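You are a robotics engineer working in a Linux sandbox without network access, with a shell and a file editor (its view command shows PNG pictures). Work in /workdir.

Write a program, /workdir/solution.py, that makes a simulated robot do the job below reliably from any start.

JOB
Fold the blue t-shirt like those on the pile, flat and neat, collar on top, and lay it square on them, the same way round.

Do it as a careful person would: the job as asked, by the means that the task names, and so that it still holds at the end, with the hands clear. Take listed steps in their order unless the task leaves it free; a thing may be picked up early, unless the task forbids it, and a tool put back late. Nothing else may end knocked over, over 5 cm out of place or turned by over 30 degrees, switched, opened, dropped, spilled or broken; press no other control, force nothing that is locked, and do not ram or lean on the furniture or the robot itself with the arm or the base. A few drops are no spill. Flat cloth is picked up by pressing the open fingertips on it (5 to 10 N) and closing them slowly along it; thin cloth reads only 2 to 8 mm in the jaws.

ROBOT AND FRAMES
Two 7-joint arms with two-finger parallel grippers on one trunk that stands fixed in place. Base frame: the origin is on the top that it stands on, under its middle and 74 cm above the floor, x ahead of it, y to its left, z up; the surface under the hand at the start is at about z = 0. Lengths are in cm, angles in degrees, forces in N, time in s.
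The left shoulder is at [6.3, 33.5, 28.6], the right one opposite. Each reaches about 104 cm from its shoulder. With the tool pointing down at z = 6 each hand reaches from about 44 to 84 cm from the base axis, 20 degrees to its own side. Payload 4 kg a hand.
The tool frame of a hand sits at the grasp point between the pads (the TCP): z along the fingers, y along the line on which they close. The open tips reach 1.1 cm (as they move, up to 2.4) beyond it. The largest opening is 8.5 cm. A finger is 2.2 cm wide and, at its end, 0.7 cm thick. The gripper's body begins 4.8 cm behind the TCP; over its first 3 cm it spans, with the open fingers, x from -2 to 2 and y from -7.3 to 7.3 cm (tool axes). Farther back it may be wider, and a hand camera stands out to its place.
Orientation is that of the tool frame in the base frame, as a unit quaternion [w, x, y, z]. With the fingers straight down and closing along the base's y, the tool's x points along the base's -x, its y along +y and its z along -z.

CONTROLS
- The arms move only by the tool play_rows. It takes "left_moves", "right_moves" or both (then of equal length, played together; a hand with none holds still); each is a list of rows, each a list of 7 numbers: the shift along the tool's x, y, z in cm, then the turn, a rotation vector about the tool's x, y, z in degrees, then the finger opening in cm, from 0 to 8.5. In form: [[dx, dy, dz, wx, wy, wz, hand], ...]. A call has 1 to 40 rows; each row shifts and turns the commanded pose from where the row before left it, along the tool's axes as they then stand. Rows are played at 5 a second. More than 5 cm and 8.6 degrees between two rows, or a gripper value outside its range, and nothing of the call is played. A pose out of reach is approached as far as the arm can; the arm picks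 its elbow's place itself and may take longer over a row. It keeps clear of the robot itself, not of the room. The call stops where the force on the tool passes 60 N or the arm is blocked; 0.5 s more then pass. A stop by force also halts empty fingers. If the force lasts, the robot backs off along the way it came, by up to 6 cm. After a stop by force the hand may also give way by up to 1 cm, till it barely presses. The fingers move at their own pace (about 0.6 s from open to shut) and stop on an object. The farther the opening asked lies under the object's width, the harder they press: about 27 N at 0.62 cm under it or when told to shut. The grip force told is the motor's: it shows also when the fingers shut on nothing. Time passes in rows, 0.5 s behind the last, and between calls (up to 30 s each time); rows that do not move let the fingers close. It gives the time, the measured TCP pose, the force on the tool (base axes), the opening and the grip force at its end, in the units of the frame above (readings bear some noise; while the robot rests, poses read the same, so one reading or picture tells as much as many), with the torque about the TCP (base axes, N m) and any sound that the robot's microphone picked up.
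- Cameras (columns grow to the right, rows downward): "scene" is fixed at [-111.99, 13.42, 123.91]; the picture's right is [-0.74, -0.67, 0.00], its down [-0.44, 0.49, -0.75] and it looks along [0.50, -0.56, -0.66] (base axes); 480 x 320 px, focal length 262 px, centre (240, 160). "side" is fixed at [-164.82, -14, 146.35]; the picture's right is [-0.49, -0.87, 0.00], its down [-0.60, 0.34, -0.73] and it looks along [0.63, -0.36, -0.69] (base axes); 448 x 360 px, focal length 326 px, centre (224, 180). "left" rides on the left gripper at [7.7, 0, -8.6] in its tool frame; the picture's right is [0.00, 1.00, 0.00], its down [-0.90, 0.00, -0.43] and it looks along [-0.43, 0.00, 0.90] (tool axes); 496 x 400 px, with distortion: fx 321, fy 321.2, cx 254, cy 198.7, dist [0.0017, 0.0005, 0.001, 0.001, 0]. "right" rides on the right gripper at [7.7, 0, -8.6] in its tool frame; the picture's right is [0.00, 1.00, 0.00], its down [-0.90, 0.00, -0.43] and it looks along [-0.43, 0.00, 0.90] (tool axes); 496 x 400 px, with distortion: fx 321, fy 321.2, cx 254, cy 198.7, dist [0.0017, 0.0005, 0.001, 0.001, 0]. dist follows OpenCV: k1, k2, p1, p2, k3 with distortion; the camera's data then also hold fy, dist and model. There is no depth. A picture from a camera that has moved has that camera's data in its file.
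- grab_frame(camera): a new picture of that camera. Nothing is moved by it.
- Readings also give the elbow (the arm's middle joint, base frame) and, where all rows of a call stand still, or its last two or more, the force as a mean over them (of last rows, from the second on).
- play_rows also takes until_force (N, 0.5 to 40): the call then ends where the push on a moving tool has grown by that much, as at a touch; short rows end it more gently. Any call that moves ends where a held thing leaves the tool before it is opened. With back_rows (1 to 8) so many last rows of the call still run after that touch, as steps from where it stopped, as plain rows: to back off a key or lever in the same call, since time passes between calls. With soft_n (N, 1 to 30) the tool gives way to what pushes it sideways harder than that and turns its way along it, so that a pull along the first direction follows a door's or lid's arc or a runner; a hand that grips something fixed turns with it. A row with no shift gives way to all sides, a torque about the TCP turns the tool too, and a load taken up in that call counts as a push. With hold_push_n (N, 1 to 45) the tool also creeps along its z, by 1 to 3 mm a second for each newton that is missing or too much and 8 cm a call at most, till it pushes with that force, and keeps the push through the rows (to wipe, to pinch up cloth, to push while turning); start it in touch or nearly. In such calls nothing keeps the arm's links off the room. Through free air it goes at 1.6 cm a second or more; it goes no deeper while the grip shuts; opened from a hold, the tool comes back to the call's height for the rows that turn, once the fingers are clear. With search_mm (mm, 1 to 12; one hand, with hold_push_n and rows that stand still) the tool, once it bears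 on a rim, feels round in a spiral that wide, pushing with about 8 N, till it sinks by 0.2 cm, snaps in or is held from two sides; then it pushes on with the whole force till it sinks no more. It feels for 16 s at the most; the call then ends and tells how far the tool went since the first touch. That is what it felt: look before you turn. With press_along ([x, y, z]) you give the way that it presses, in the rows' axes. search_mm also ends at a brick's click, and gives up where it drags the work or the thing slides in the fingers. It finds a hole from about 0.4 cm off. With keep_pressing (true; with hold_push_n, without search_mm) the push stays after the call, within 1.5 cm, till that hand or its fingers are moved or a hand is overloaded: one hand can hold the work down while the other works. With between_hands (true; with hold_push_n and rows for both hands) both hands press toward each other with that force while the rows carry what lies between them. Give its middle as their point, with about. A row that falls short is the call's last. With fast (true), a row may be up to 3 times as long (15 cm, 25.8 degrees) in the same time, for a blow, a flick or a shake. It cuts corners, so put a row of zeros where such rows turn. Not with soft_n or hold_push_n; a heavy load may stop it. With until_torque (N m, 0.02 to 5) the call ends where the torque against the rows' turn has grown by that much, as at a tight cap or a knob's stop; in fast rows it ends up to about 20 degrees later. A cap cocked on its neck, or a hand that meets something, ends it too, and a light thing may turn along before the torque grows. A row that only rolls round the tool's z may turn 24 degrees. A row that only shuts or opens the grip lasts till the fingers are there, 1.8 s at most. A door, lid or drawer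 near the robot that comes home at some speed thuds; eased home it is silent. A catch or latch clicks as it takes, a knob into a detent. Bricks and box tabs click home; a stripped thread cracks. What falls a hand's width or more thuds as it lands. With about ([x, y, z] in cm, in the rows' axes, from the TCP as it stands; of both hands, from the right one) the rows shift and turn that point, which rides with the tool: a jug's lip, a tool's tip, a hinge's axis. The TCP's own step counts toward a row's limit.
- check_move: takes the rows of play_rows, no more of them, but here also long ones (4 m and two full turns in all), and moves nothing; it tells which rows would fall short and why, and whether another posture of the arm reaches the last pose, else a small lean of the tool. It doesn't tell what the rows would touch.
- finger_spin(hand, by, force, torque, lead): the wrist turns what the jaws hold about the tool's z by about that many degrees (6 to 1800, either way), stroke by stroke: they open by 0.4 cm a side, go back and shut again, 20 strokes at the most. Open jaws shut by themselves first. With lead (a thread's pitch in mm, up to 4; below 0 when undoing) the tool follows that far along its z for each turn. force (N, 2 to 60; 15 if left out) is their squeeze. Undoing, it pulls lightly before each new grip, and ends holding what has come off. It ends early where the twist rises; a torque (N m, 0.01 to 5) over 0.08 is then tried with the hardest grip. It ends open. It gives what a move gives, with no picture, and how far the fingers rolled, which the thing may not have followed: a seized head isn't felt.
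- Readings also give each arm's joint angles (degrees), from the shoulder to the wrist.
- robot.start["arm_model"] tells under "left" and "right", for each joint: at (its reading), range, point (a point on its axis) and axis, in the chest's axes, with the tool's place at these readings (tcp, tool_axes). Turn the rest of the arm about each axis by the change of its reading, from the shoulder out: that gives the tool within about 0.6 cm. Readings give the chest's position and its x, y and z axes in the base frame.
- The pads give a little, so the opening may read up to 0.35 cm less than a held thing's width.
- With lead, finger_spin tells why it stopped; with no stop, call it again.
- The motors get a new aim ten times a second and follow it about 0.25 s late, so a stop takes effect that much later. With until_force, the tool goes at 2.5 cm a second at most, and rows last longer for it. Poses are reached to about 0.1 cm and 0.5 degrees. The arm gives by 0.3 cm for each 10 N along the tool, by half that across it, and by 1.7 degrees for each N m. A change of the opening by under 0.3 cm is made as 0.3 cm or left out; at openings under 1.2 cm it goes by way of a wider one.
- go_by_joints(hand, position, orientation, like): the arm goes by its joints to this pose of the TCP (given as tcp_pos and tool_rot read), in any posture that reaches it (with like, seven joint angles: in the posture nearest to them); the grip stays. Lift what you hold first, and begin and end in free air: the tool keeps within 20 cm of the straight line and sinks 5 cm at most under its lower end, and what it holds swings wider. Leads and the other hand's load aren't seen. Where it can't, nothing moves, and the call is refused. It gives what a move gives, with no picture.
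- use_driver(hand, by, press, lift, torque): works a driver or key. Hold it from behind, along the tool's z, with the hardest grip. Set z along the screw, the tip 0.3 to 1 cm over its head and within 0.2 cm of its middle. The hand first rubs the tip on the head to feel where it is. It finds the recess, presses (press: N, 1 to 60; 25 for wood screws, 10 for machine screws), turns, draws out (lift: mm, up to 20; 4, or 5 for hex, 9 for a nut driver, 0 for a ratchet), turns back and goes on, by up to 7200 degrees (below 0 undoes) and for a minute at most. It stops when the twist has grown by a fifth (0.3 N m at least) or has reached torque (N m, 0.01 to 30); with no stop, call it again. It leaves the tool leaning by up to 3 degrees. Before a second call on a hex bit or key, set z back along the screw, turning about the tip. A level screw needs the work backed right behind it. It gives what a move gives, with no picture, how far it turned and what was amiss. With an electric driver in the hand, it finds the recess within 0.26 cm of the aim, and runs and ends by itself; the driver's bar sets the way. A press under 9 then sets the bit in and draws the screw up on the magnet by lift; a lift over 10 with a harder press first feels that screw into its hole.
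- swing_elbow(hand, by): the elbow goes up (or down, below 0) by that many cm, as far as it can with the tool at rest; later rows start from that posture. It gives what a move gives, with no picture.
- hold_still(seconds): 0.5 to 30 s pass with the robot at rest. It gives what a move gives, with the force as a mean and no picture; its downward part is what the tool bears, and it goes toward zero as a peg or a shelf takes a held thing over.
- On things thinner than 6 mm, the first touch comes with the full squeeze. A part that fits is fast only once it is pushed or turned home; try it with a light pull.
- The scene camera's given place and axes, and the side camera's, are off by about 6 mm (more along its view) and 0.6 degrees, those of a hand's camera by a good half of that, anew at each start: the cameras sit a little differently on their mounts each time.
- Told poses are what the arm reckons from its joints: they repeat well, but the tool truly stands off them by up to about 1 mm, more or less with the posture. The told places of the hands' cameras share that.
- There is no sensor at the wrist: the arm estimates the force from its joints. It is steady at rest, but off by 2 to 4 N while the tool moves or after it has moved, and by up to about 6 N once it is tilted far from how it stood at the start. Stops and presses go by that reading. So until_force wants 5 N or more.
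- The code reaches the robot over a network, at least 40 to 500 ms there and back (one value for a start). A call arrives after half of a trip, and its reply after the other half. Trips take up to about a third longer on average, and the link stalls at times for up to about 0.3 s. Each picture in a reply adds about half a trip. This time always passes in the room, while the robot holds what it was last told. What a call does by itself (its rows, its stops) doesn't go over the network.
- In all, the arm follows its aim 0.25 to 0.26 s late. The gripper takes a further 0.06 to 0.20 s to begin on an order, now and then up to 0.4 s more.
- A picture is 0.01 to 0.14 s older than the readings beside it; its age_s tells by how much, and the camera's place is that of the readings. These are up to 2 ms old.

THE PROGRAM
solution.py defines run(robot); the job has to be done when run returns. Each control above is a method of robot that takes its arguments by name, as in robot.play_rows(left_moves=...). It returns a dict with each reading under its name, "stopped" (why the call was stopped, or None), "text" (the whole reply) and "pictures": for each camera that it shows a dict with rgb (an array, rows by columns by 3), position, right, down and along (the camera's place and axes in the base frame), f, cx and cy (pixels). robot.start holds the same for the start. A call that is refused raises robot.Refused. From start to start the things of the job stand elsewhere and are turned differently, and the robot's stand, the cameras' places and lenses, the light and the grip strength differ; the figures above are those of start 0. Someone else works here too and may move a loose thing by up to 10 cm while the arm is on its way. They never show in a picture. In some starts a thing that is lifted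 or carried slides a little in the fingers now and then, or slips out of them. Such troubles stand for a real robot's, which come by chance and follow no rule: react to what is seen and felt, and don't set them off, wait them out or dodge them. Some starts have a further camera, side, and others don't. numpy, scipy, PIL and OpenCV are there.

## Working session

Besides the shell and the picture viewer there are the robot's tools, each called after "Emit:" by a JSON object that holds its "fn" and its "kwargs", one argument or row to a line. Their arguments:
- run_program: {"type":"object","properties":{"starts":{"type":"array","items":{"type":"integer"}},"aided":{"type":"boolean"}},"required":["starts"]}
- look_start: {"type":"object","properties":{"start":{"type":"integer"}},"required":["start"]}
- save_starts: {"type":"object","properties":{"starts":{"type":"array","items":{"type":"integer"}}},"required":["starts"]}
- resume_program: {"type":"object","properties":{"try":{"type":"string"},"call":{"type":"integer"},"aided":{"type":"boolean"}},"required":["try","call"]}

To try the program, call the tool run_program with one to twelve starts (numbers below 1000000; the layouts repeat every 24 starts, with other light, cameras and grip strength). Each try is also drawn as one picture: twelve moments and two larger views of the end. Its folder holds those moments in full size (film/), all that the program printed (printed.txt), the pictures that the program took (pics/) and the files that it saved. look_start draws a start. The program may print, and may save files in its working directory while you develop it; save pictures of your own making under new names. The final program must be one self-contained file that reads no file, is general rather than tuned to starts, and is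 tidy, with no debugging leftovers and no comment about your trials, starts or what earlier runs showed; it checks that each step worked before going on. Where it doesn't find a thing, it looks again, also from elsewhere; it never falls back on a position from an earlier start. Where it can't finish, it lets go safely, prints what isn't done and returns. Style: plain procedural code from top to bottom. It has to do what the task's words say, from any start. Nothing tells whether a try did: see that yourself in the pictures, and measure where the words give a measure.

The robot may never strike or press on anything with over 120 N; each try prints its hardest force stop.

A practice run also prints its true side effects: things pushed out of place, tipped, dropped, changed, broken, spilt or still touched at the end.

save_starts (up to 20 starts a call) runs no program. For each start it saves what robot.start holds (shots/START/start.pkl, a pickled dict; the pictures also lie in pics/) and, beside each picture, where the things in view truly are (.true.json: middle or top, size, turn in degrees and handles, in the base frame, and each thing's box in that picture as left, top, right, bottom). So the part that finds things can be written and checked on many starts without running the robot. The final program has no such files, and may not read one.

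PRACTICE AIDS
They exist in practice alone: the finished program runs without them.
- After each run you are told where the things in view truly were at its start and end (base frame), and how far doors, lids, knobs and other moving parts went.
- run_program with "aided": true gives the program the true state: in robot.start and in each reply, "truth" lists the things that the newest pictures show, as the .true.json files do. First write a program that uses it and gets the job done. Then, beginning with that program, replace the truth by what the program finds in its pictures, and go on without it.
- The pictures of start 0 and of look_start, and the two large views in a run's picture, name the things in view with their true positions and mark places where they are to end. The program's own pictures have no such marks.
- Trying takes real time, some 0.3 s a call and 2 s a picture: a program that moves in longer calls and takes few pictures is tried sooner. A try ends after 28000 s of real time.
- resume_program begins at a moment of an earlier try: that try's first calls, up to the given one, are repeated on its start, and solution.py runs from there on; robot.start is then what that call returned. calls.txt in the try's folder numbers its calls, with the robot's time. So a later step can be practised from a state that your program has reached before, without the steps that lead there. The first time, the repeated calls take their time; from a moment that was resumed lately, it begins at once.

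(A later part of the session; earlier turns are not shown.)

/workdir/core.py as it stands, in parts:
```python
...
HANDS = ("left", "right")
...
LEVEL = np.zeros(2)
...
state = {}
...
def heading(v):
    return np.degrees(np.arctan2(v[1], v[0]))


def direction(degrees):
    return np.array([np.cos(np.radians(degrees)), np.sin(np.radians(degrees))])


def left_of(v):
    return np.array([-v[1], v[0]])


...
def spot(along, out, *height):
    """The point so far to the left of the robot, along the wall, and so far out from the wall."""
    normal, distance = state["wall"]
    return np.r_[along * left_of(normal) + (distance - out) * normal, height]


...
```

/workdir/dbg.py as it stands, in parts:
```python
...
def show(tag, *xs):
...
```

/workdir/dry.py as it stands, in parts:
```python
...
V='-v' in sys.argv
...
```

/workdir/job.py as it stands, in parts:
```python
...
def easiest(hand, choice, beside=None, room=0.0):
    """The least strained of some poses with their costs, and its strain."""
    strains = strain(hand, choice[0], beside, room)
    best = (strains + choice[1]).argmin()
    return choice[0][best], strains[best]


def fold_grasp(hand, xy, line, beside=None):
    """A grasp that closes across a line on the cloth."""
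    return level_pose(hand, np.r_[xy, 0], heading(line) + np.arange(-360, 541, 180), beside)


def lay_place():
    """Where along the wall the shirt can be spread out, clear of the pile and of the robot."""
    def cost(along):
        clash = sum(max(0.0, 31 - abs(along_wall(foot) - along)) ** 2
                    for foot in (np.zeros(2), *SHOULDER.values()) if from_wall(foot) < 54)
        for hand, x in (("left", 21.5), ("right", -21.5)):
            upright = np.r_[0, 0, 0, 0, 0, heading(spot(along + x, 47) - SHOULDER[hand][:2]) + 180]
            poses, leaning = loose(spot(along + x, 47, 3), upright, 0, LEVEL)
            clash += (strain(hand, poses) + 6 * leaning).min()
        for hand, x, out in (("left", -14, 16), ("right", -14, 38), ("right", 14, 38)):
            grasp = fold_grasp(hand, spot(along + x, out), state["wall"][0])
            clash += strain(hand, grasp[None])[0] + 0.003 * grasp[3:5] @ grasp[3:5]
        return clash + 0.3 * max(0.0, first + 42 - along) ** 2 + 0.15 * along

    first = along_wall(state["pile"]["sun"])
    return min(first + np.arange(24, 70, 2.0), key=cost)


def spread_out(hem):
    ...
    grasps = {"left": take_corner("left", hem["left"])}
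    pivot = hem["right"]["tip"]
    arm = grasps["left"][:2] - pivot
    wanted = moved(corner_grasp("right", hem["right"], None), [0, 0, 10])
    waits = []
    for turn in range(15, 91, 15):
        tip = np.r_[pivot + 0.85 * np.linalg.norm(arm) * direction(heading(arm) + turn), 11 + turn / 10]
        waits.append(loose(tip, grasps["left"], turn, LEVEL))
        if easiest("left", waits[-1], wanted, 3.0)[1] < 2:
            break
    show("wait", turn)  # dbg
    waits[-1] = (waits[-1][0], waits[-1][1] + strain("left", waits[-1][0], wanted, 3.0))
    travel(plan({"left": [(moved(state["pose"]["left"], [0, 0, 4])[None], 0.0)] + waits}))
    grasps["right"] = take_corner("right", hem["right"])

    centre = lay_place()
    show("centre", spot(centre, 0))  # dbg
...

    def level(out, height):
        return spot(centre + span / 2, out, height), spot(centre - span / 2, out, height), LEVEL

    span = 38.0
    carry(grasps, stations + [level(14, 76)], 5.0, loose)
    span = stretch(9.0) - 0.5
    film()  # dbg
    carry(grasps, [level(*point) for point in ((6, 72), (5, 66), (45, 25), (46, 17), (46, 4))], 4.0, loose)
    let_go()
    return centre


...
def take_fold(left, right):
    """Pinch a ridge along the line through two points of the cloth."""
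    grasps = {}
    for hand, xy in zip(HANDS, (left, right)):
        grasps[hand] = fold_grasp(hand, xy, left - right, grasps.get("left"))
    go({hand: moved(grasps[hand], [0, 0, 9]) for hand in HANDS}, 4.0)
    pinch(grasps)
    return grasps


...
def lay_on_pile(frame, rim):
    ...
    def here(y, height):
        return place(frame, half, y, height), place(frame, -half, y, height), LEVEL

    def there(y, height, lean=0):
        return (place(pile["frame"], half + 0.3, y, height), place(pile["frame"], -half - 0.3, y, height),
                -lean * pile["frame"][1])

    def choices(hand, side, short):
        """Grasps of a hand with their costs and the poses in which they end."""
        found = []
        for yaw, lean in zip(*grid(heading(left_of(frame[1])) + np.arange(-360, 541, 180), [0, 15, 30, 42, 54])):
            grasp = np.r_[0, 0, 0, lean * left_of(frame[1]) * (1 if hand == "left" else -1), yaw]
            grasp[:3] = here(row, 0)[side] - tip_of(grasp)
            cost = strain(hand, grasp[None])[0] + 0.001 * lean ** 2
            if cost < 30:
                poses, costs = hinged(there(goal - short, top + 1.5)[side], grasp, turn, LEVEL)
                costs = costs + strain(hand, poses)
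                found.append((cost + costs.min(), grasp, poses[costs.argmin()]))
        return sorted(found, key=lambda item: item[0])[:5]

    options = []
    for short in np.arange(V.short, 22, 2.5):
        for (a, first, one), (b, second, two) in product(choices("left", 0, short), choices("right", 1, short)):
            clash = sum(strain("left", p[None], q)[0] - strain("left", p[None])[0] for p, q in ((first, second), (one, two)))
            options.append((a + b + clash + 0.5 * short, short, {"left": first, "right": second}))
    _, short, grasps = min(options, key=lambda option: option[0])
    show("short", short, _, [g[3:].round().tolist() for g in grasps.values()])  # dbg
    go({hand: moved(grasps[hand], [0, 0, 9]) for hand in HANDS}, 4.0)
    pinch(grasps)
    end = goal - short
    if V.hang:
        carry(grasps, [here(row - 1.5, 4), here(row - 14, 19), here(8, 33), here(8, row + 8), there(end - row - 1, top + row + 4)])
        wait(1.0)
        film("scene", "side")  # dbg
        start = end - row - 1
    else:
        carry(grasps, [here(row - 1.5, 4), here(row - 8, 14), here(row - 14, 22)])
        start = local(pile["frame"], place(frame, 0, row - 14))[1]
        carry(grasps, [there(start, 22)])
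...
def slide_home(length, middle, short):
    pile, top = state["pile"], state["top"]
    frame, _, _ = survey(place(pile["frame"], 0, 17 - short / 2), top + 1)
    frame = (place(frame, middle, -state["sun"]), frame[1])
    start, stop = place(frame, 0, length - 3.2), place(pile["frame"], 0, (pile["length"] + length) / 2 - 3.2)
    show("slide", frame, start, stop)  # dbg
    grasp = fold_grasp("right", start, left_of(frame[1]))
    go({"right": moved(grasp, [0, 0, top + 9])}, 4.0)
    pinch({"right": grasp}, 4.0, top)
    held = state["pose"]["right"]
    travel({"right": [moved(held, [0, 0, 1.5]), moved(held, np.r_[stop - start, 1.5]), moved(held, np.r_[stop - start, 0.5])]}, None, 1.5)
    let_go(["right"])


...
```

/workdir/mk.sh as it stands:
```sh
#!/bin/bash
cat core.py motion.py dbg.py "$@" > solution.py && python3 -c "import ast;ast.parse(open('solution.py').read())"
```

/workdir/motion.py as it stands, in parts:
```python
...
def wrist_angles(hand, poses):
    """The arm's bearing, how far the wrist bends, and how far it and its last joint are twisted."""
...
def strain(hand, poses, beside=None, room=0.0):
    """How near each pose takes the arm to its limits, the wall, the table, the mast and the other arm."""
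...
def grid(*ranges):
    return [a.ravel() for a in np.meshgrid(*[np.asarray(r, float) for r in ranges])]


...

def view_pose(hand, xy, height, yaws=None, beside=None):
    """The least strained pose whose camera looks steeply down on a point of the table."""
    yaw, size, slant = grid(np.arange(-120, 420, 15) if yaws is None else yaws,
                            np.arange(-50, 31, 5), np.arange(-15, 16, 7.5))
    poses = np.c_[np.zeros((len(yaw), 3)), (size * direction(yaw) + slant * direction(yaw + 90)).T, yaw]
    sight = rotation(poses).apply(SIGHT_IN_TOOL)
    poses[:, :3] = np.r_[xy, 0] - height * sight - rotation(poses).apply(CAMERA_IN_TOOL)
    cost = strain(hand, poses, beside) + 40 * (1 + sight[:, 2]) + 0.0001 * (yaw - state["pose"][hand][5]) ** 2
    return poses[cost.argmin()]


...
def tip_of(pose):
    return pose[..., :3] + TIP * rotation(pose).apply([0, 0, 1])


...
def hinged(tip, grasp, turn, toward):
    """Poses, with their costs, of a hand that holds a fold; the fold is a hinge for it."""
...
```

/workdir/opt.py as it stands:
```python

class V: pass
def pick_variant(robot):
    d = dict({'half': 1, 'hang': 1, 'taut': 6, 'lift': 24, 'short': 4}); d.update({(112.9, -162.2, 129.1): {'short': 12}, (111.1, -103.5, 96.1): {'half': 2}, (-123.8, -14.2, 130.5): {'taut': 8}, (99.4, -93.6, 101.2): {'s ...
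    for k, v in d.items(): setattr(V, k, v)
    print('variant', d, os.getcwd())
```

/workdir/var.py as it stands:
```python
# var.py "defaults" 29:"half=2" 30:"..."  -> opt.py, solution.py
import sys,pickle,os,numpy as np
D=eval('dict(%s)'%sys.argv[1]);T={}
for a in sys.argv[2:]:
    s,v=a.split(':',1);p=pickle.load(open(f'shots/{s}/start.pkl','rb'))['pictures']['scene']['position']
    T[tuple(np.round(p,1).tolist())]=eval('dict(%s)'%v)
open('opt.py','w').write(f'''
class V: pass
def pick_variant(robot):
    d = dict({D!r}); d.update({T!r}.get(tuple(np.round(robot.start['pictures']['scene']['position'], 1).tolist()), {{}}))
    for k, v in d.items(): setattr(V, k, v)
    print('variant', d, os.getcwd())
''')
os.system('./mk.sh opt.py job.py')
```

```bash
cd /workdir && python3 - <<'E'
s=open('motion.py').read()
s=s.replace('''def view_pose(''','''def ridge_poses(hand, xy, line):
    """Poses, with their costs, whose fingertips rest level on both sides of a line."""
    yaw, size = grid(heading(line) + np.arange(-360, 541, 180), np.arange(-54, 55, 9))
    poses = np.c_[np.zeros((len(yaw), 3)), (size * direction(yaw)).T, yaw]
    poses[:, :3] = np.r_[xy[:2], 0] - tip_of(poses)
    costs = strain(hand, poses) + 0.003 * size ** 2 + 0.0002 * wrist_angles(hand, poses)[2] ** 2
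    best = costs.argsort()[:14]
    return poses[best], costs[best]


def clashes(lefts, rights):
    """The strain from each other's nearness, for each left pose with each right one."""
    return np.array([strain("left", lefts, pose) - strain("left", lefts) for pose in rights]).T


def best_pair(left, right, extra=0.0):
    """The cheapest pair from the poses, with their costs, of both hands, and its cost."""
    costs = left[1][:, None] + right[1] + clashes(left[0], right[0]) + extra
    i, j = np.unravel_index(costs.argmin(), costs.shape)
    return {"left": left[0][i], "right": right[0][j]}, costs[i, j]


def ridge_pair(left, right):
    return best_pair(ridge_poses("left", left, left - right), ridge_poses("right", right, left - right))


def view_pose(''')
open('motion.py','w').write(s)
s=open('job.py').read()
a=s.index('def fold_grasp');b=s.index('def lay_place')
s=s[:a]+s[b:]
s=s.replace('''        for hand, x, out in (("left", -14, 16), ("right", -14, 38), ("right", 14, 38)):
            grasp = fold_grasp(hand, spot(along + x, out), state["wall"][0])
            clash += strain(hand, grasp[None])[0] + 0.003 * grasp[3:5] @ grasp[3:5]
''','''        clash += sum(ridge_pair(spot(along + x, 16), spot(along + x, 38))[1] for x in (-14, 14))
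''')
s=s.replace('''    grasps = {}
    for hand, xy in zip(HANDS, (left, right)):
        grasps[hand] = fold_grasp(hand, xy, left - right, grasps.get("left"))
''','''    grasps = ridge_pair(left, right)[0]
''')
a=s.index('    def choices(hand');b=s.index('    show("short"')
s=s[:a]+'''    options = []
    for short in np.arange(V.short, 22, 2.5):
        choices, endings = [], []
        for hand, start, stop in zip(HANDS, here(row, 0), there(goal - short, top + 1.5)):
            poses, costs = ridge_poses(hand, start, left_of(frame[1]))
            ends = [easiest(hand, hinged(stop, grasp, turn, LEVEL)) for grasp in poses]
            choices.append((poses, costs + [cost for _, cost in ends]))
            endings.append(np.array([pose for pose, _ in ends]))
        options.append((*best_pair(*choices, clashes(*endings) + 0.7 * short), short))
    grasps, _, short = min(options, key=lambda option: option[1])
'''+s[b:]
s=s.replace('''    """The least strained of some poses with their costs, and its strain."""
    strains = strain(hand, choice[0], beside, room)
    best = (strains + choice[1]).argmin()
    return choice[0][best], strains[best]''','''    """The least strained of some poses with their costs, and its whole cost."""
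    costs = strain(hand, choice[0], beside, room) + choice[1]
    return choice[0][costs.argmin()], costs.min()''')
s=s.replace('wanted, 3.0)[1] < 2:','wanted, 3.0)[1] < 3:')
s=s.replace('''    grasp = fold_grasp("right", start, left_of(frame[1]))
''','''    grasp = ridge_poses("right", start, left_of(frame[1]))[0][0]
''')
s=s.replace("(45, 25), (46, 17), (46, 4)","(44, 26), (45, 18), (45, 4)")
open('job.py','w').write(s)
E
python3 var.py "half=1,hang=1,taut=6,lift=24,short=4" 29:short=12 30:half=2 42:taut=8 46:short=12,lift=19 35:half=2,short=12 36:hang=0,short=8 28:lift=19 39:taut=8 41:half=2 44:short=12 32:hang=0,short=8 47:lift=27,short=8 && python3 dry.py 28 30 32 36 39 44 41 2>&1 | grep -E "=====|wait|centre|costs|short|plan|sim|EXC|Error" | grep -v variant| cut -c1-220
```

```text
===== 28 B
   * wait 15
   * centre [49.9, 0.0]
   plan left [0, 0, 0, 0, 0, 0, 0, 0, 0, 0, 0, 0, 0, 0, 4, 9] worst [70.5, 15.6, 76.6] [ 75.   0. 259.]
   * short 11.5 30.16 [[6.0, -6.0, 135.0], [-0.0, 0.0, 135.0]]
sim t 137 cpu 13
===== 30 B
   * wait 15
   * centre [44.0, 0.0]
   plan left [0, 0, 0, 0, 0, 0, 0, 0, 0, 0, 0, 0, 0, 0, 2, 12] worst [64.8, 15.1, 77.1] [ 60. -15. 156.]
   * short 4.0 20.21 [[6.0, -6.0, 135.0], [-6.0, 6.0, 135.0]]
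sim t 136 cpu 14
===== 32 A
   * wait 30
   * centre [60.0, 0.0]
   * short 8.0 22.93 [[0.0, 0.0, 90.0], [0.0, 0.0, 90.0]]
sim t 130 cpu 12
===== 36 B
   * wait 15
   * centre [44.0, 0.0]
   plan left [0, 0, 0, 0, 0, 0, 0, 0, 0, 0, 0, 0, 0, 0, 2, 12] worst [64.8, 15.1, 77.1] [ 60. -15. 253.]
   * short 8.0 19.91 [[13.0, -13.0, 135.0], [-0.0, 0.0, 135.0]]
sim t 132 cpu 12
===== 39 A
   * wait 30
   * centre [60.0, 0.0]
   * short 4.0 19.57 [[0.0, 0.0, 90.0], [0.0, 0.0, 90.0]]
   plan left [1, 1, 2, 4, 8, 1, 0, 0, 3, 2, 1] worst [11.8, 33.4, 27.3] [ 25. -26.  75.]
sim t 134 cpu 13
===== 44 A
   * wait 45
   * centre [60.0, 0.0]
   * short 12.0 26.74 [[-0.0, 0.0, 90.0], [-0.0, 0.0, 90.0]]
sim t 134 cpu 11
===== 41 A
   * wait 30
   * centre [58.0, 0.0]
   * short 4.0 25.6 [[0.0, 0.0, 90.0], [0.0, 0.0, 90.0]]
   plan left [4, 5, 7, 9, 1, 1, 0, 3, 1, 5, 5] worst [11.8, 34.3, 31.1] [ 30. -28.  72.]
sim t 135 cpu 14
```

Emit:
{"fn": "run_program", "kwargs": {
  "starts": [28,29,30,32,35,36,39,41,42,44,46,47]
}}

```text
start 28: the program ran to its end; ended at 40 s after 27 calls; force stops 0; side effects: none; picture: runs/022_start28/film.png
truly, at the start (base frame, cm): blue t-shirt middle [40.6, -24.0, 3.3], its own corners (two of the hem, then the upper outer ends) [[46.4, -45.0, 0.2], [20.2, -19.0, 0.2], [43.3, -11.3, 0.1], [50.3, -21.4, 0.1]], the middle of its top edge [43.6, -21.8, 7.3], 25% lying open; folded blue t-shirt middle [57.7, -60.8, 2.9], turned -42.0 degrees; folded blue t-shirt middle [58.3, -59.2, 0.9], turned -45.0 degrees
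truly, at the end (base frame, cm): blue t-shirt middle [40.6, -24.0, 3.3], its own corners (two of the hem, then the upper outer ends) [[46.4, -45.0, 0.2], [20.2, -19.0, 0.2], [43.3, -11.3, 0.1], [50.3, -21.4, 0.1]], the middle of its top edge [43.6, -21.8, 7.3], 25% lying open; folded blue t-shirt middle [57.7, -60.8, 2.9], turned -42.0 degrees; folded blue t-shirt middle [58.3, -59.2, 0.9], turned -45.0 degrees
EXC Trouble('a corner of the hem was not picked up')

start 29: the program ran to its end; ended at 217 s after 76 calls; force stops 0; side effects: none; picture: runs/022_start29/film.png
truly, at the start (base frame, cm): blue t-shirt middle [36.2, -25.6, 3.3], its own corners (two of the hem, then the upper outer ends) [[36.2, -47.4, 0.2], [17.9, -15.3, 0.2], [42.3, -14.1, 0.1], [46.3, -25.8, 0.1]], the middle of its top edge [39.7, -24.4, 7.3], 25% lying open; folded blue t-shirt middle [56.8, -60.3, 2.9], turned -48.0 degrees; folded blue t-shirt middle [58.0, -59.1, 0.9], turned -50.0 degrees
truly, at the end (base frame, cm): blue t-shirt middle [61.4, -57.1, 4.7], its own corners (two of the hem, then the upper outer ends) [[55.7, -50.7, 4.1], [73.5, -57.0, 4.1], [78.4, -62.7, 0.1], [58.6, -39.2, 2.2]], the middle of its top edge [74.9, -46.6, 1.2], 36% lying open; folded blue t-shirt middle [56.8, -60.3, 2.9], turned -48.0 degrees; folded blue t-shirt middle [58.0, -59.1, 0.9], turned -50.0 degrees

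start 30: the program ran to its end; ended at 100 s after 34 calls; force stops 0; side effects: works tee is still touched; picture: runs/022_start30/film.png
truly, at the start (base frame, cm): blue t-shirt middle [34.7, -17.3, 3.3], its own corners (two of the hem, then the upper outer ends) [[42.3, -37.7, 0.2], [13.9, -14.2, 0.2], [36.3, -4.4, 0.1], [44.1, -13.9, 0.1]], the middle of its top edge [37.5, -14.9, 7.3], 25% lying open; folded blue t-shirt middle [53.4, -58.2, 2.9], turned -44.0 degrees; folded blue t-shirt middle [54.3, -56.6, 0.9], turned -46.0 degrees
truly, at the end (base frame, cm): blue t-shirt middle [38.5, -11.0, 1.8], its own corners (two of the hem, then the upper outer ends) [[29.8, 7.1, 1.1], [59.1, -8.2, 0.7], [47.9, -26.9, 0.7], [18.2, 1.1, 1.0]], the middle of its top edge [44.9, -2.2, 4.8], 39% lying open; folded blue t-shirt middle [54.3, -56.6, 0.9], turned -46.0 degrees; folded blue t-shirt middle [53.4, -58.2, 2.9], turned -44.0 degrees
EXC Trouble('a move was stopped: stopped in row 29 (left hand): the arm was blocked (upper arm on something outside); the commanded pose is now the measur

start 32: the program ran to its end; ended at 222 s after 78 calls; force stops 0; side effects: none; picture: runs/022_start32/film.png
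truly, at the start (base frame, cm): blue t-shirt middle [27.9, -13.8, 3.3], its own corners (two of the hem, then the upper outer ends) [[18.3, -33.3, 0.2], [16.0, 3.5, 0.2], [38.4, -6.1, 0.1], [36.8, -18.3, 0.1]], the middle of its top edge [31.6, -14.2, 7.3], 25% lying open; folded blue t-shirt middle [16.1, -59.0, 2.9], turned -89.0 degrees; yellow plug middle [29.2, -86.0, 0.6], turned -90.0 degrees; folded blue t-shirt middle [17.8, -58.5, 0.9], turned -91.0 degrees; yellow plug middle [29.2, -91.2, 0.6], turned -90.0 degrees
truly, at the end (base frame, cm): blue t-shirt middle [20.6, -54.7, 4.9], its own corners (two of the hem, then the upper outer ends) [[27.2, -40.7, 0.1], [21.2, -51.6, 4.6], [30.7, -57.1, 4.6], [27.8, -38.6, 1.8]], the middle of its top edge [37.6, -54.3, 0.4], 34% lying open; folded blue t-shirt middle [16.0, -59.0, 2.9], turned -89.0 degrees
EXC Trouble("the shirt's print was not found")

start 35: the program ran to its end; ended at 65 s after 26 calls; force stops 0; side effects: none; picture: runs/022_start35/film.png
truly, at the start (base frame, cm): blue t-shirt middle [33.5, -23.7, 3.3], its own corners (two of the hem, then the upper outer ends) [[37.1, -45.1, 0.2], [13.7, -16.6, 0.2], [37.5, -11.3, 0.1], [43.4, -22.1, 0.1]], the middle of its top edge [36.7, -21.8, 7.3], 25% lying open; folded blue t-shirt middle [57.2, -54.5, 2.9], turned -43.0 degrees; folded blue t-shirt middle [57.9, -52.9, 0.9], turned -45.0 degrees
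truly, at the end (base frame, cm): blue t-shirt middle [34.4, -15.3, 1.0], its own corners (two of the hem, then the upper outer ends) [[9.0, -7.7, 0.8], [40.5, -41.2, 1.0], [57.7, -21.9, 0.1], [25.8, 7.2, 0.1]], the middle of its top edge [52.4, 3.7, 0.2], 61% lying open
EXC Trouble('a move was stopped: stopped in row 13 (left hand): the arm was blocked (upper arm on something outside); the commanded pose is now the measur

start 36: the program ran to its end; ended at 143 s after 50 calls; force stops 0; side effects: works tee is still touched; picture: runs/022_start36/film.png
truly, at the start (base frame, cm): blue t-shirt middle [32.8, -20.7, 3.3], its own corners (two of the hem, then the upper outer ends) [[39.4, -41.4, 0.2], [12.3, -16.4, 0.2], [35.1, -7.8, 0.1], [42.4, -17.7, 0.1]], the middle of its top edge [35.8, -18.4, 7.3], 25% lying open; folded blue t-shirt middle [53.4, -58.2, 2.9], turned -44.0 degrees; folded blue t-shirt middle [54.3, -56.6, 0.9], turned -46.0 degrees
truly, at the end (base frame, cm): blue t-shirt middle [34.0, -15.7, 2.3], its own corners (two of the hem, then the upper outer ends) [[19.9, -17.6, 0.2], [51.6, -24.5, 1.1], [53.4, -22.7, 2.4], [39.0, -10.6, 0.5]], the middle of its top edge [45.8, 1.0, 0.2], 33% lying open; folded blue t-shirt middle [54.3, -56.6, 0.9], turned -46.0 degrees; folded blue t-shirt middle [53.4, -58.2, 2.9], turned -44.0 degrees
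EXC Trouble('a move was stopped: stopped in row 6 (left hand): the arm was blocked (upper arm on something outside); the commanded pose is now the measure

start 39: the program ran to its end; ended at 81 s after 31 calls; force stops 0; side effects: works tee is still touched; picture: runs/022_start39/film.png
truly, at the start (base frame, cm): blue t-shirt middle [30.3, -16.8, 3.3], its own corners (two of the hem, then the upper outer ends) [[21.8, -36.8, 0.2], [17.6, -0.1, 0.2], [40.5, -8.6, 0.1], [39.5, -20.9, 0.1]], the middle of its top edge [34.1, -17.0, 7.3], 25% lying open; folded blue t-shirt middle [23.4, -59.0, 2.9], turned -88.0 degrees; folded blue t-shirt middle [25.0, -58.3, 0.9], turned -90.0 degrees; yellow plug middle [29.2, -86.0, 0.6], turned -90.0 degrees
truly, at the end (base frame, cm): blue t-shirt middle [35.0, -0.1, 1.3], its own corners (two of the hem, then the upper outer ends) [[20.9, 22.2, 0.4], [29.4, -21.9, 7.3], [44.4, -21.9, 0.1], [42.4, 23.9, 0.1]], the middle of its top edge [59.9, 1.0, 0.5], 56% lying open; duster middle [3.8, 18.8, 1.7], its own corners [[9.1, 24.2, 0.1], [13.5, 17.3, 0.9], [-3.2, 17.3, 0.1], [-3.2, 26.9, 0.1]], 24% lying open; folded blue t-shirt middle [25.0, -58.3, 0.9], turned -90.0 degrees; folded blue t-shirt middle [23.4, -59.0, 2.9], turned -88.0 degrees
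EXC Trouble('a move was stopped: stopped in row 4 (left hand): the held thing left the tool; the commanded pose is now the measured one')

start 41: the program ran to its end; ended at 51 s after 32 calls; force stops 0; side effects: none; picture: runs/022_start41/film.png
truly, at the start (base frame, cm): blue t-shirt middle [26.2, -13.7, 3.3], its own corners (two of the hem, then the upper outer ends) [[17.3, -33.6, 0.2], [13.6, 3.1, 0.2], [36.4, -5.6, 0.1], [35.3, -17.9, 0.1]], the middle of its top edge [29.9, -14.0, 7.3], 25% lying open; folded blue t-shirt middle [18.3, -58.6, 2.9], turned -89.0 degrees; folded blue t-shirt middle [20.0, -58.2, 0.9], turned -92.0 degrees
truly, at the end (base frame, cm): blue t-shirt middle [26.2, -13.7, 3.3], its own corners (two of the hem, then the upper outer ends) [[17.3, -33.6, 0.2], [13.6, 3.1, 0.2], [36.4, -5.6, 0.1], [35.3, -17.9, 0.1]], the middle of its top edge [29.9, -14.0, 7.3], 25% lying open; folded blue t-shirt middle [18.3, -58.6, 2.9], turned -89.0 degrees; folded blue t-shirt middle [20.0, -58.2, 0.9], turned -92.0 degrees
EXC Trouble('a corner of the hem was not picked up')

start 42: the program ran to its end; ended at 126 s after 47 calls; force stops 0; side effects: none; picture: runs/022_start42/film.png
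truly, at the start (base frame, cm): blue t-shirt middle [33.8, -20.2, 3.3], its own corners (two of the hem, then the upper outer ends) [[39.6, -41.2, 0.2], [13.4, -15.1, 0.2], [36.6, -7.5, 0.1], [43.5, -17.6, 0.1]], the middle of its top edge [36.9, -18.1, 7.3], 25% lying open; folded blue t-shirt middle [54.4, -56.6, 2.9], turned -45.0 degrees; folded blue t-shirt middle [55.3, -55.1, 0.9], turned -48.0 degrees
truly, at the end (base frame, cm): blue t-shirt middle [37.5, -18.0, 1.2], its own corners (two of the hem, then the upper outer ends) [[27.5, -21.3, 0.2], [57.4, -24.2, 0.5], [60.0, -24.9, 0.1], [38.1, -10.1, 0.5]], the middle of its top edge [45.9, 0.8, 0.2], 41% lying open
EXC Trouble('a move was stopped: stopped in row 5 (left hand): the arm was blocked (upper arm on something outside); the commanded pose is now the measure

start 44: the program ran to its end; ended at 190 s after 60 calls; force stops 1, the hardest at 60 N; side effects: works tee is still touched; picture: runs/022_start44/film.png
truly, at the start (base frame, cm): blue t-shirt middle [31.1, -18.5, 3.3], its own corners (two of the hem, then the upper outer ends) [[20.0, -37.2, 0.2], [20.6, -0.3, 0.2], [42.3, -11.7, 0.1], [39.7, -23.7, 0.1]], the middle of its top edge [34.8, -19.2, 7.3], 25% lying open; folded blue t-shirt middle [17.3, -59.6, 2.9], turned -89.0 degrees; folded blue t-shirt middle [19.0, -59.1, 0.9], turned -91.0 degrees
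truly, at the end (base frame, cm): blue t-shirt middle [48.2, -17.1, 26.0], its own corners (two of the hem, then the upper outer ends) [[39.6, -12.6, 15.2], [46.1, -30.0, 40.8], [47.1, -20.8, 14.5], [43.9, -4.5, 15.0]], the middle of its top edge [51.9, -18.6, 1.4], 11% lying open
EXC Trouble('a move was stopped: stopped in row 24 (right hand): the force on the tool passed its limit at 60 N (the readings are from after the stop); th

start 46: the program ran to its end; ended at 74 s after 26 calls; force stops 0; side effects: none; picture: runs/022_start46/film.png
truly, at the start (base frame, cm): blue t-shirt middle [33.7, -20.2, 3.3], its own corners (two of the hem, then the upper outer ends) [[39.1, -41.3, 0.2], [13.4, -14.8, 0.2], [36.7, -7.5, 0.1], [43.4, -17.8, 0.1]], the middle of its top edge [36.8, -18.1, 7.3], 25% lying open; folded blue t-shirt middle [53.4, -58.2, 2.9], turned -44.0 degrees; folded blue t-shirt middle [54.3, -56.6, 0.9], turned -46.0 degrees
truly, at the end (base frame, cm): blue t-shirt middle [34.5, -14.5, 1.2], its own corners (two of the hem, then the upper outer ends) [[14.0, -8.6, 1.6], [40.8, -41.6, 1.9], [57.7, -20.3, 0.1], [28.4, 4.7, 0.2]], the middle of its top edge [50.2, 6.3, 0.2], 57% lying open
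EXC Trouble('a move was stopped: stopped in row 12 (left hand): the arm was blocked (upper arm on something outside); the commanded pose is now the measur

start 47: the program ran to its end; ended at 193 s after 63 calls; force stops 0; side effects: works tee is still touched; picture: runs/022_start47/film.png
truly, at the start (base frame, cm): blue t-shirt middle [33.5, -22.7, 3.3], its own corners (two of the hem, then the upper outer ends) [[36.6, -44.2, 0.2], [13.9, -15.2, 0.2], [37.8, -10.4, 0.1], [43.4, -21.4, 0.1]], the middle of its top edge [36.8, -21.0, 7.3], 25% lying open; folded blue t-shirt middle [53.4, -58.2, 2.9], turned -43.0 degrees; folded blue t-shirt middle [54.2, -56.6, 0.9], turned -45.0 degrees
truly, at the end (base frame, cm): blue t-shirt middle [68.5, -42.7, 11.7], its own corners (two of the hem, then the upper outer ends) [[63.5, -36.3, 2.5], [68.6, -48.3, 5.2], [77.2, -55.6, 0.3], [56.2, -30.1, 1.2]], the middle of its top edge [74.0, -34.8, 1.4], 16% lying open; folded blue t-shirt middle [53.4, -58.2, 2.9], turned -43.0 degrees; folded blue t-shirt middle [54.2, -56.6, 0.9], turned -45.0 degrees
EXC Trouble('a move was stopped: stopped in row 18 (left hand): the arm was blocked; the commanded pose is now the measured one')
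```

```bash
cd /workdir; head -1 runs/022_start28/log.txt; for s in 28 41; do echo == $s; grep -A14 "\* corners" runs/022_start$s/log.txt | grep -v "  J " | cut -c1-150; done; for s in 30 35 36 42 46 47 44 39; do echo == $s; grep -B7 "^Traceback" runs/022_start$s/log.txt | cut -c1-400; done; grep -H "\* stretch" runs/022_*/log.txt | cut -c10-
```

```text
variant {'half': 1, 'hang': 1, 'taut': 6, 'lift': 19, 'short': 4} /workdir/runs/022_start28
== 28
   * corners [[[39.6, 58.8], 1.5], [[19.6, 43.6], 0.45], [[56.1, 43.8], 0.54]]
[19s t=15.5] play  l:[45.8, 34.2, 42.7] [-3, -21, 60] Fz-0.9 o8.52 r:[0.0, 48.6, 43.5] [8, -15, 90] Fz0.0 o0.0
[21s t=17.5] play  l:[25.1, 43.6, 15.2] [37, -21, -30] Fz2.1 o8.52 r:[-0.1, 48.6, 43.4] [8, -15, 90] Fz0.8 o0.0
   cam 5
[26s t=20.6] play  l:[30.5, 35.3, 28.8] [0, -29, 61] Fz-0.4 o8.52 r:[-0.1, 48.6, 43.4] [8, -15, 90] Fz0.8 o0.0
   cam 6
[30s t=23.8] play  l:[25.1, 43.4, 14.7] [37, -22, -31] Fz-0.4 o8.52 r:[-0.1, 48.6, 43.4] [8, -15, 90] Fz0.8 o0.0
   cam 7
[34s t=26.7] play  l:[30.5, 35.4, 29.3] [1, -29, 60] Fz0.7 o8.52 r:[-0.1, 48.6, 43.4] [8, -15, 90] Fz0.9 o0.0
   cam 8
== 41
   * corners [[[25.2, 47.7], 0.41], [[61.6, 51.2], 0.19], [[43.9, 64.7], 1.45]]
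[26s t=21.9] play  l:[47.2, 43.8, 43.8] [-8, -13, 60] Fz1.4 o8.52 r:[-6.5, 42.7, 43.8] [-14, -4, 15] Fz0.7 o0.0
[29s t=25.0] play  l:[29.6, 47.0, 16.4] [-7, 6, -36] Fz0.7 o8.52 r:[-6.5, 42.7, 43.8] [-14, -4, 15] Fz0.4 o0.0 left hand out of reach, approached as f
   cam 5
   * corner [25.3, 47.7] [25.2, 47.7]
[32s t=26.6] play  l:[29.6, 47.0, 16.3] [-7, 6, -36] Fz0.9 o4.05 r:[-6.5, 42.7, 43.8] [-14, -4, 15] Fz0.4 o0.0 left hand out of reach, approached as f
[33s t=27.7] wait  l:[29.6, 47.0, 16.3] [-7, 6, -36] Fz0.9 o4.05 r:[-6.5, 42.7, 43.8] [-14, -4, 15] Fz0.4 o0.0
[36s t=30.4] play  l:[29.1, 46.2, 26.2] [-7, 6, -36] Fz-1.3 o3.03 r:[-6.5, 42.7, 43.8] [-14, -4, 15] Fz0.5 o0.0
[38s t=32.8] play  l:[28.9, 47.2, 16.1] [-8, 4, -40] Fz0.7 o8.49 r:[-6.5, 42.7, 43.8] [-14, -4, 15] Fz0.5 o0.0 left hand out of reach, approached as f
== 30
[733s t=88.6] play  l:[63.4, 15.5, 65.9] [22, -20, 137] Fz-1.0 o0.23 r:[31.3, 15.5, 65.4] [28, 31, 137] Fz-1.1 o0.37
      J [20, -4, -18, 49, -4, 105, 2] dE1 c0 [32, 14, 43, 41, -43, 97, -53] dE4 c0
[753s t=92.0] play stopped in row 14 (right hand): the force on the tool changed by as much as was asked; the commanded pose now lies on the row's line, as far along as the tool got l:[66.2, 15.6, 65.9] [22, -20, 138] Fz-1.9 o0.23 r:[28.6, 15.4, 65.4] [28, 31, 138] Fz-1.0 o0.37
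      J [19, -8, -15, 52, -6, 106, 5] dE2 c7 [25, 18, 42, 36, -48, 100, -51] dE4 c1
   * stretch 36.35 [-5.46, 5.0]
[819s t=100.0] play stopped in row 29 (left hand): the arm was blocked (upper arm on something outside); the commanded pose is now the measured one l:[64.0, 17.5, 8.3] [-7, -9, 137] Fz-3.4 o0.23 r:[28.5, 16.4, 7.8] [-5, -5, 137] Fz0.6 o0.37
      J [18, 29, -22, 125, -2, 28, 7] dE6 c0 [39, 50, 33, 80, -24, 63, -45] dE9 c0
Traceback (most recent call last):
== 35
   * stretch 44.99 [-8.34, 2.65]
[442s t=58.5] play  l:[65.9, 44.1, 6.3] [-14, -15, 250] Fz0.3 o0.25 r:[22.5, 44.2, 6.0] [0, -30, 329] Fz3.6 o0.32
      J [110, 45, 58, 125, -80, 58, -68] dE19 c0 [33, 38, 26, 125, 29, 29, 111] dE8 c0
[462s t=60.7] play  l:[66.1, 41.9, 16.0] [-15, -15, 250] Fz1.3 o3.04 r:[24.6, 42.0, 15.6] [0, -30, 329] Fz1.4 o3.0
      J [116, 32, 69, 121, -61, 62, -83] dE17 c0 [36, 24, 23, 119, 26, 50, 116] dE5 c0
[466s t=64.8] play stopped in row 13 (left hand): the arm was blocked (upper arm on something outside); the commanded pose is now the measured one l:[71.3, 24.7, 33.8] [-1, -2, 147] Fz-0.2 o8.51 r:[39.3, 27.6, 40.4] [8, 3, 243] Fz0.8 o8.51
      J [131, -15, 59, 107, 11, 80, -42] dE10 c0 [50, 2, 24, 87, 0, 82, 37] dE0 c0
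Traceback (most recent call last):
== 36
      J [33, 64, -44, 47, 40, 80, 67] dE11 c0 [12, 17, 15, 131, -8, 33, 58] dE2 c0
[1005s t=139.3] play  l:[32.2, 18.9, 2.9] [0, 0, 48] Fz9.5 o0.68 r:[30.7, 43.1, 2.8] [1, 0, 229] Fz10.7 o0.76
      J [32, 69, -42, 52, 42, 70, 65] dE11 c0 [5, 32, 7, 136, -18, 13, 67] dE1 c0
[1017s t=140.6] wait  l:[32.2, 18.9, 2.9] [0, 0, 48] Fz9.5 o0.68 r:[30.7, 43.1, 2.8] [1, 0, 229] Fz10.7 o0.76
      J [32, 69, -42, 52, 42, 70, 65] dE11 c0 [5, 32, 7, 136, -18, 13, 67] dE1 c0
[1039s t=143.0] play stopped in row 6 (left hand): the arm was blocked (upper arm on something outside); the commanded pose is now the measured one l:[38.9, 19.5, 12.3] [1, 0, 48] Fz-2.4 o0.32 r:[37.4, 43.7, 12.6] [0, 0, 229] Fz-0.1 o0.21
      J [27, 56, -46, 68, 40, 72, 60] dE13 c0 [28, 10, 20, 138, -6, 33, 46] dE2 c0
Traceback (most recent call last):
== 42
[868s t=123.7] play  l:[72.3, 22.0, 38.0] [0, 0, 125] Fz0.3 o8.53 r:[42.4, 31.9, 45.9] [11, 10, 225] Fz-0.7 o8.53
      J [-9, -12, -50, 99, -9, 89, 15] dE8 c0 [28, -7, 2, 87, -4, 86, 19] dE1 c0
   cam 9
   * shirt ('F', [43.1, 27.4], 1.0) -17.85
   * length 38.13
[870s t=125.6] play stopped in row 5 (left hand): the arm was blocked (upper arm on something outside); the commanded pose is now the measured one l:[55.7, 22.4, 28.0] [0, 0, 96] Fz1.5 o4.05 r:[35.9, 35.0, 32.5] [6, 6, 226] Fz-0.6 o4.05
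      J [13, 28, -59, 89, 25, 77, 9] dE13 c0 [22, -3, 9, 107, -5, 68, 34] dE1 c0
Traceback (most recent call last):
== 46
   * stretch 42.87 [-5.88, 5.85]
[522s t=67.7] play  l:[64.3, 44.8, 6.5] [-15, -1, 152] Fz1.2 o0.25 r:[23.1, 44.5, 6.4] [0, -15, 321] Fz-0.3 o0.32
      J [45, 48, -46, 105, 27, 43, -72] dE16 c0 [27, 33, 32, 126, -4, 25, 145] dE9 c0
[542s t=70.1] play  l:[63.2, 43.7, 16.3] [-15, -1, 152] Fz-0.3 o3.04 r:[24.1, 43.5, 16.2] [0, -15, 321] Fz0.5 o3.0
      J [39, 40, -54, 98, 20, 58, -68] dE16 c0 [38, 20, 41, 120, 3, 44, 140] dE7 c0
[545s t=74.2] play stopped in row 12 (left hand): the arm was blocked (upper arm on something outside); the commanded pose is now the measured one l:[72.0, 24.4, 35.3] [0, 0, 127] Fz0.8 o8.51 r:[40.8, 27.2, 42.0] [9, 7, 237] Fz-0.3 o8.51
      J [-39, 14, -114, 102, 12, 84, -23] dE9 c0 [65, 0, 38, 87, -3, 82, 30] dE0 c0
Traceback (most recent call last):
== 47
      J [78, 46, -4, 93, 5, 40, -43] dE2 c2 [-4, 32, 2, 135, -19, 21, -18] dE0 c0
[1352s t=185.8] play  l:[14.3, 22.0, 43.9] [84, 5, 95] Fz-1.0 o0.19 r:[-11.2, 21.8, 43.8] [50, 74, 146] Fz1.7 o0.32
      J [72, 63, 16, 28, 69, 68, 1] dE2 c3 [-37, 65, -10, 30, -80, 88, 4] dE2 c3
[1364s t=187.4] wait  l:[14.3, 22.0, 43.9] [84, 5, 95] Fz-1.4 o0.19 r:[-11.2, 21.8, 43.7] [50, 74, 146] Fz2.6 o0.32
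      J [72, 63, 16, 28, 70, 68, 0] dE2 c3 [-37, 65, -10, 30, -80, 88, 4] dE2 c3
[1406s t=192.5] play stopped in row 18 (left hand): the arm was blocked; the commanded pose is now the measured one l:[14.0, 29.0, 33.4] [3, -57, 169] Fz-0.1 o0.19 r:[-11.0, 31.0, 33.6] [33, 33, 136] Fz1.4 o0.32
      J [28, 58, -40, 41, -8, 44, -23] dE8 c0 [-32, 49, 8, 43, -53, 84, -2] dE1 c0
Traceback (most recent call last):
== 44
      J [26, 24, -47, 132, 29, 44, -5] dE11 c0 [72, 16, 11, 132, -6, 32, -147] dE1 c3
[1395s t=182.6] play  l:[72.8, 46.0, 3.0] [0, 9, 90] Fz10.4 o0.44 r:[52.2, 46.2, 2.9] [0, 0, 90] Fz12.4 o0.84
      J [41, 36, -29, 137, 49, 27, -24] dE10 c1 [67, 31, 5, 137, -12, 12, -140] dE1 c2
[1407s t=183.9] wait  l:[72.8, 46.0, 3.0] [0, 9, 90] Fz10.5 o0.44 r:[52.2, 46.2, 2.9] [0, 0, 90] Fz12.3 o0.84
      J [41, 36, -29, 137, 49, 27, -24] dE10 c1 [67, 31, 5, 137, -12, 12, -140] dE1 c2
[1458s t=190.3] play stopped in row 24 (right hand): the force on the tool passed its limit at 60 N (the readings are from after the stop); the commanded pose is now the measured one l:[54.1, 18.2, 45.5] [27, 10, 92] Fz-1.7 o0.17 r:[33.4, 17.8, 46.0] [13, 0, 90] Fz-0.5 o0.53
      J [42, 33, -39, 46, 51, 104, 25] dE7 c0 [30, 5, 22, 74, 0, 88, -99] dE1 c0
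Traceback (most recent call last):
== 39
      J [57, 21, 10, 130, 14, 44, 33] dE1 c0 [103, 39, 76, 132, -28, 51, 81] dE22 c0
[598s t=77.5] play  l:[78.4, 39.1, 2.8] [0, 18, 89] Fz9.0 o0.75 r:[39.6, 40.1, 2.8] [-1, -17, 268] Fz8.6 o0.24
      J [56, 35, 10, 134, 15, 25, 30] dE2 c0 [89, 47, 57, 136, -45, 36, 91] dE20 c0
[612s t=78.6] wait  l:[78.4, 39.1, 2.8] [0, 18, 89] Fz9.0 o0.75 r:[39.6, 40.1, 2.8] [-1, -17, 268] Fz8.7 o0.24
      J [56, 35, 10, 134, 15, 25, 30] dE2 c0 [89, 47, 57, 136, -45, 36, 91] dE20 c0
[636s t=80.5] play stopped in row 4 (left hand): the held thing left the tool; the commanded pose is now the measured one l:[78.3, 33.6, 10.5] [1, 18, 88] Fz0.5 o0.0 r:[39.5, 34.9, 10.4] [0, -18, 268] Fz1.3 o0.24
      J [49, 24, 9, 124, 15, 44, 39] dE1 c0 [91, 42, 71, 126, -30, 51, 87] dE22 c0
Traceback (most recent call last):
start29/log.txt:   * stretch 44.37 [-2.92, 7.83]
start29/log.txt:   * stretch 46.51 [-3.33, 5.11]
start30/log.txt:   * stretch 44.01 [-3.28, 2.6]
start30/log.txt:   * stretch 36.35 [-5.46, 5.0]
start32/log.txt:   * stretch 44.01 [-4.11, 4.52]
start32/log.txt:   * stretch 46.3 [-3.05, 3.58]
start35/log.txt:   * stretch 44.99 [-8.34, 2.65]
start36/log.txt:   * stretch 44.97 [-4.96, 4.18]
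start36/log.txt:   * stretch 44.84 [-2.81, 4.34]
start39/log.txt:   * stretch 45.65 [-5.69, 6.51]
start42/log.txt:   * stretch 45.77 [-5.22, 8.46]
start42/log.txt:   * stretch 47.89 [-5.73, 2.37]
start44/log.txt:   * stretch 44.54 [-2.63, 2.5]
start44/log.txt:   * stretch 47.08 [-3.1, 4.7]
start46/log.txt:   * stretch 42.87 [-5.88, 5.85]
start47/log.txt:   * stretch 45.21 [-5.09, 2.83]
start47/log.txt:   * stretch 46.73 [-6.31, 4.39]
```

```bash
cd /workdir && S=29,32,44,47 K=4 python3 res.py 022 4 shirt:0 shirt:1 shirt:2 shirt:3
```

```text
(no output)
```

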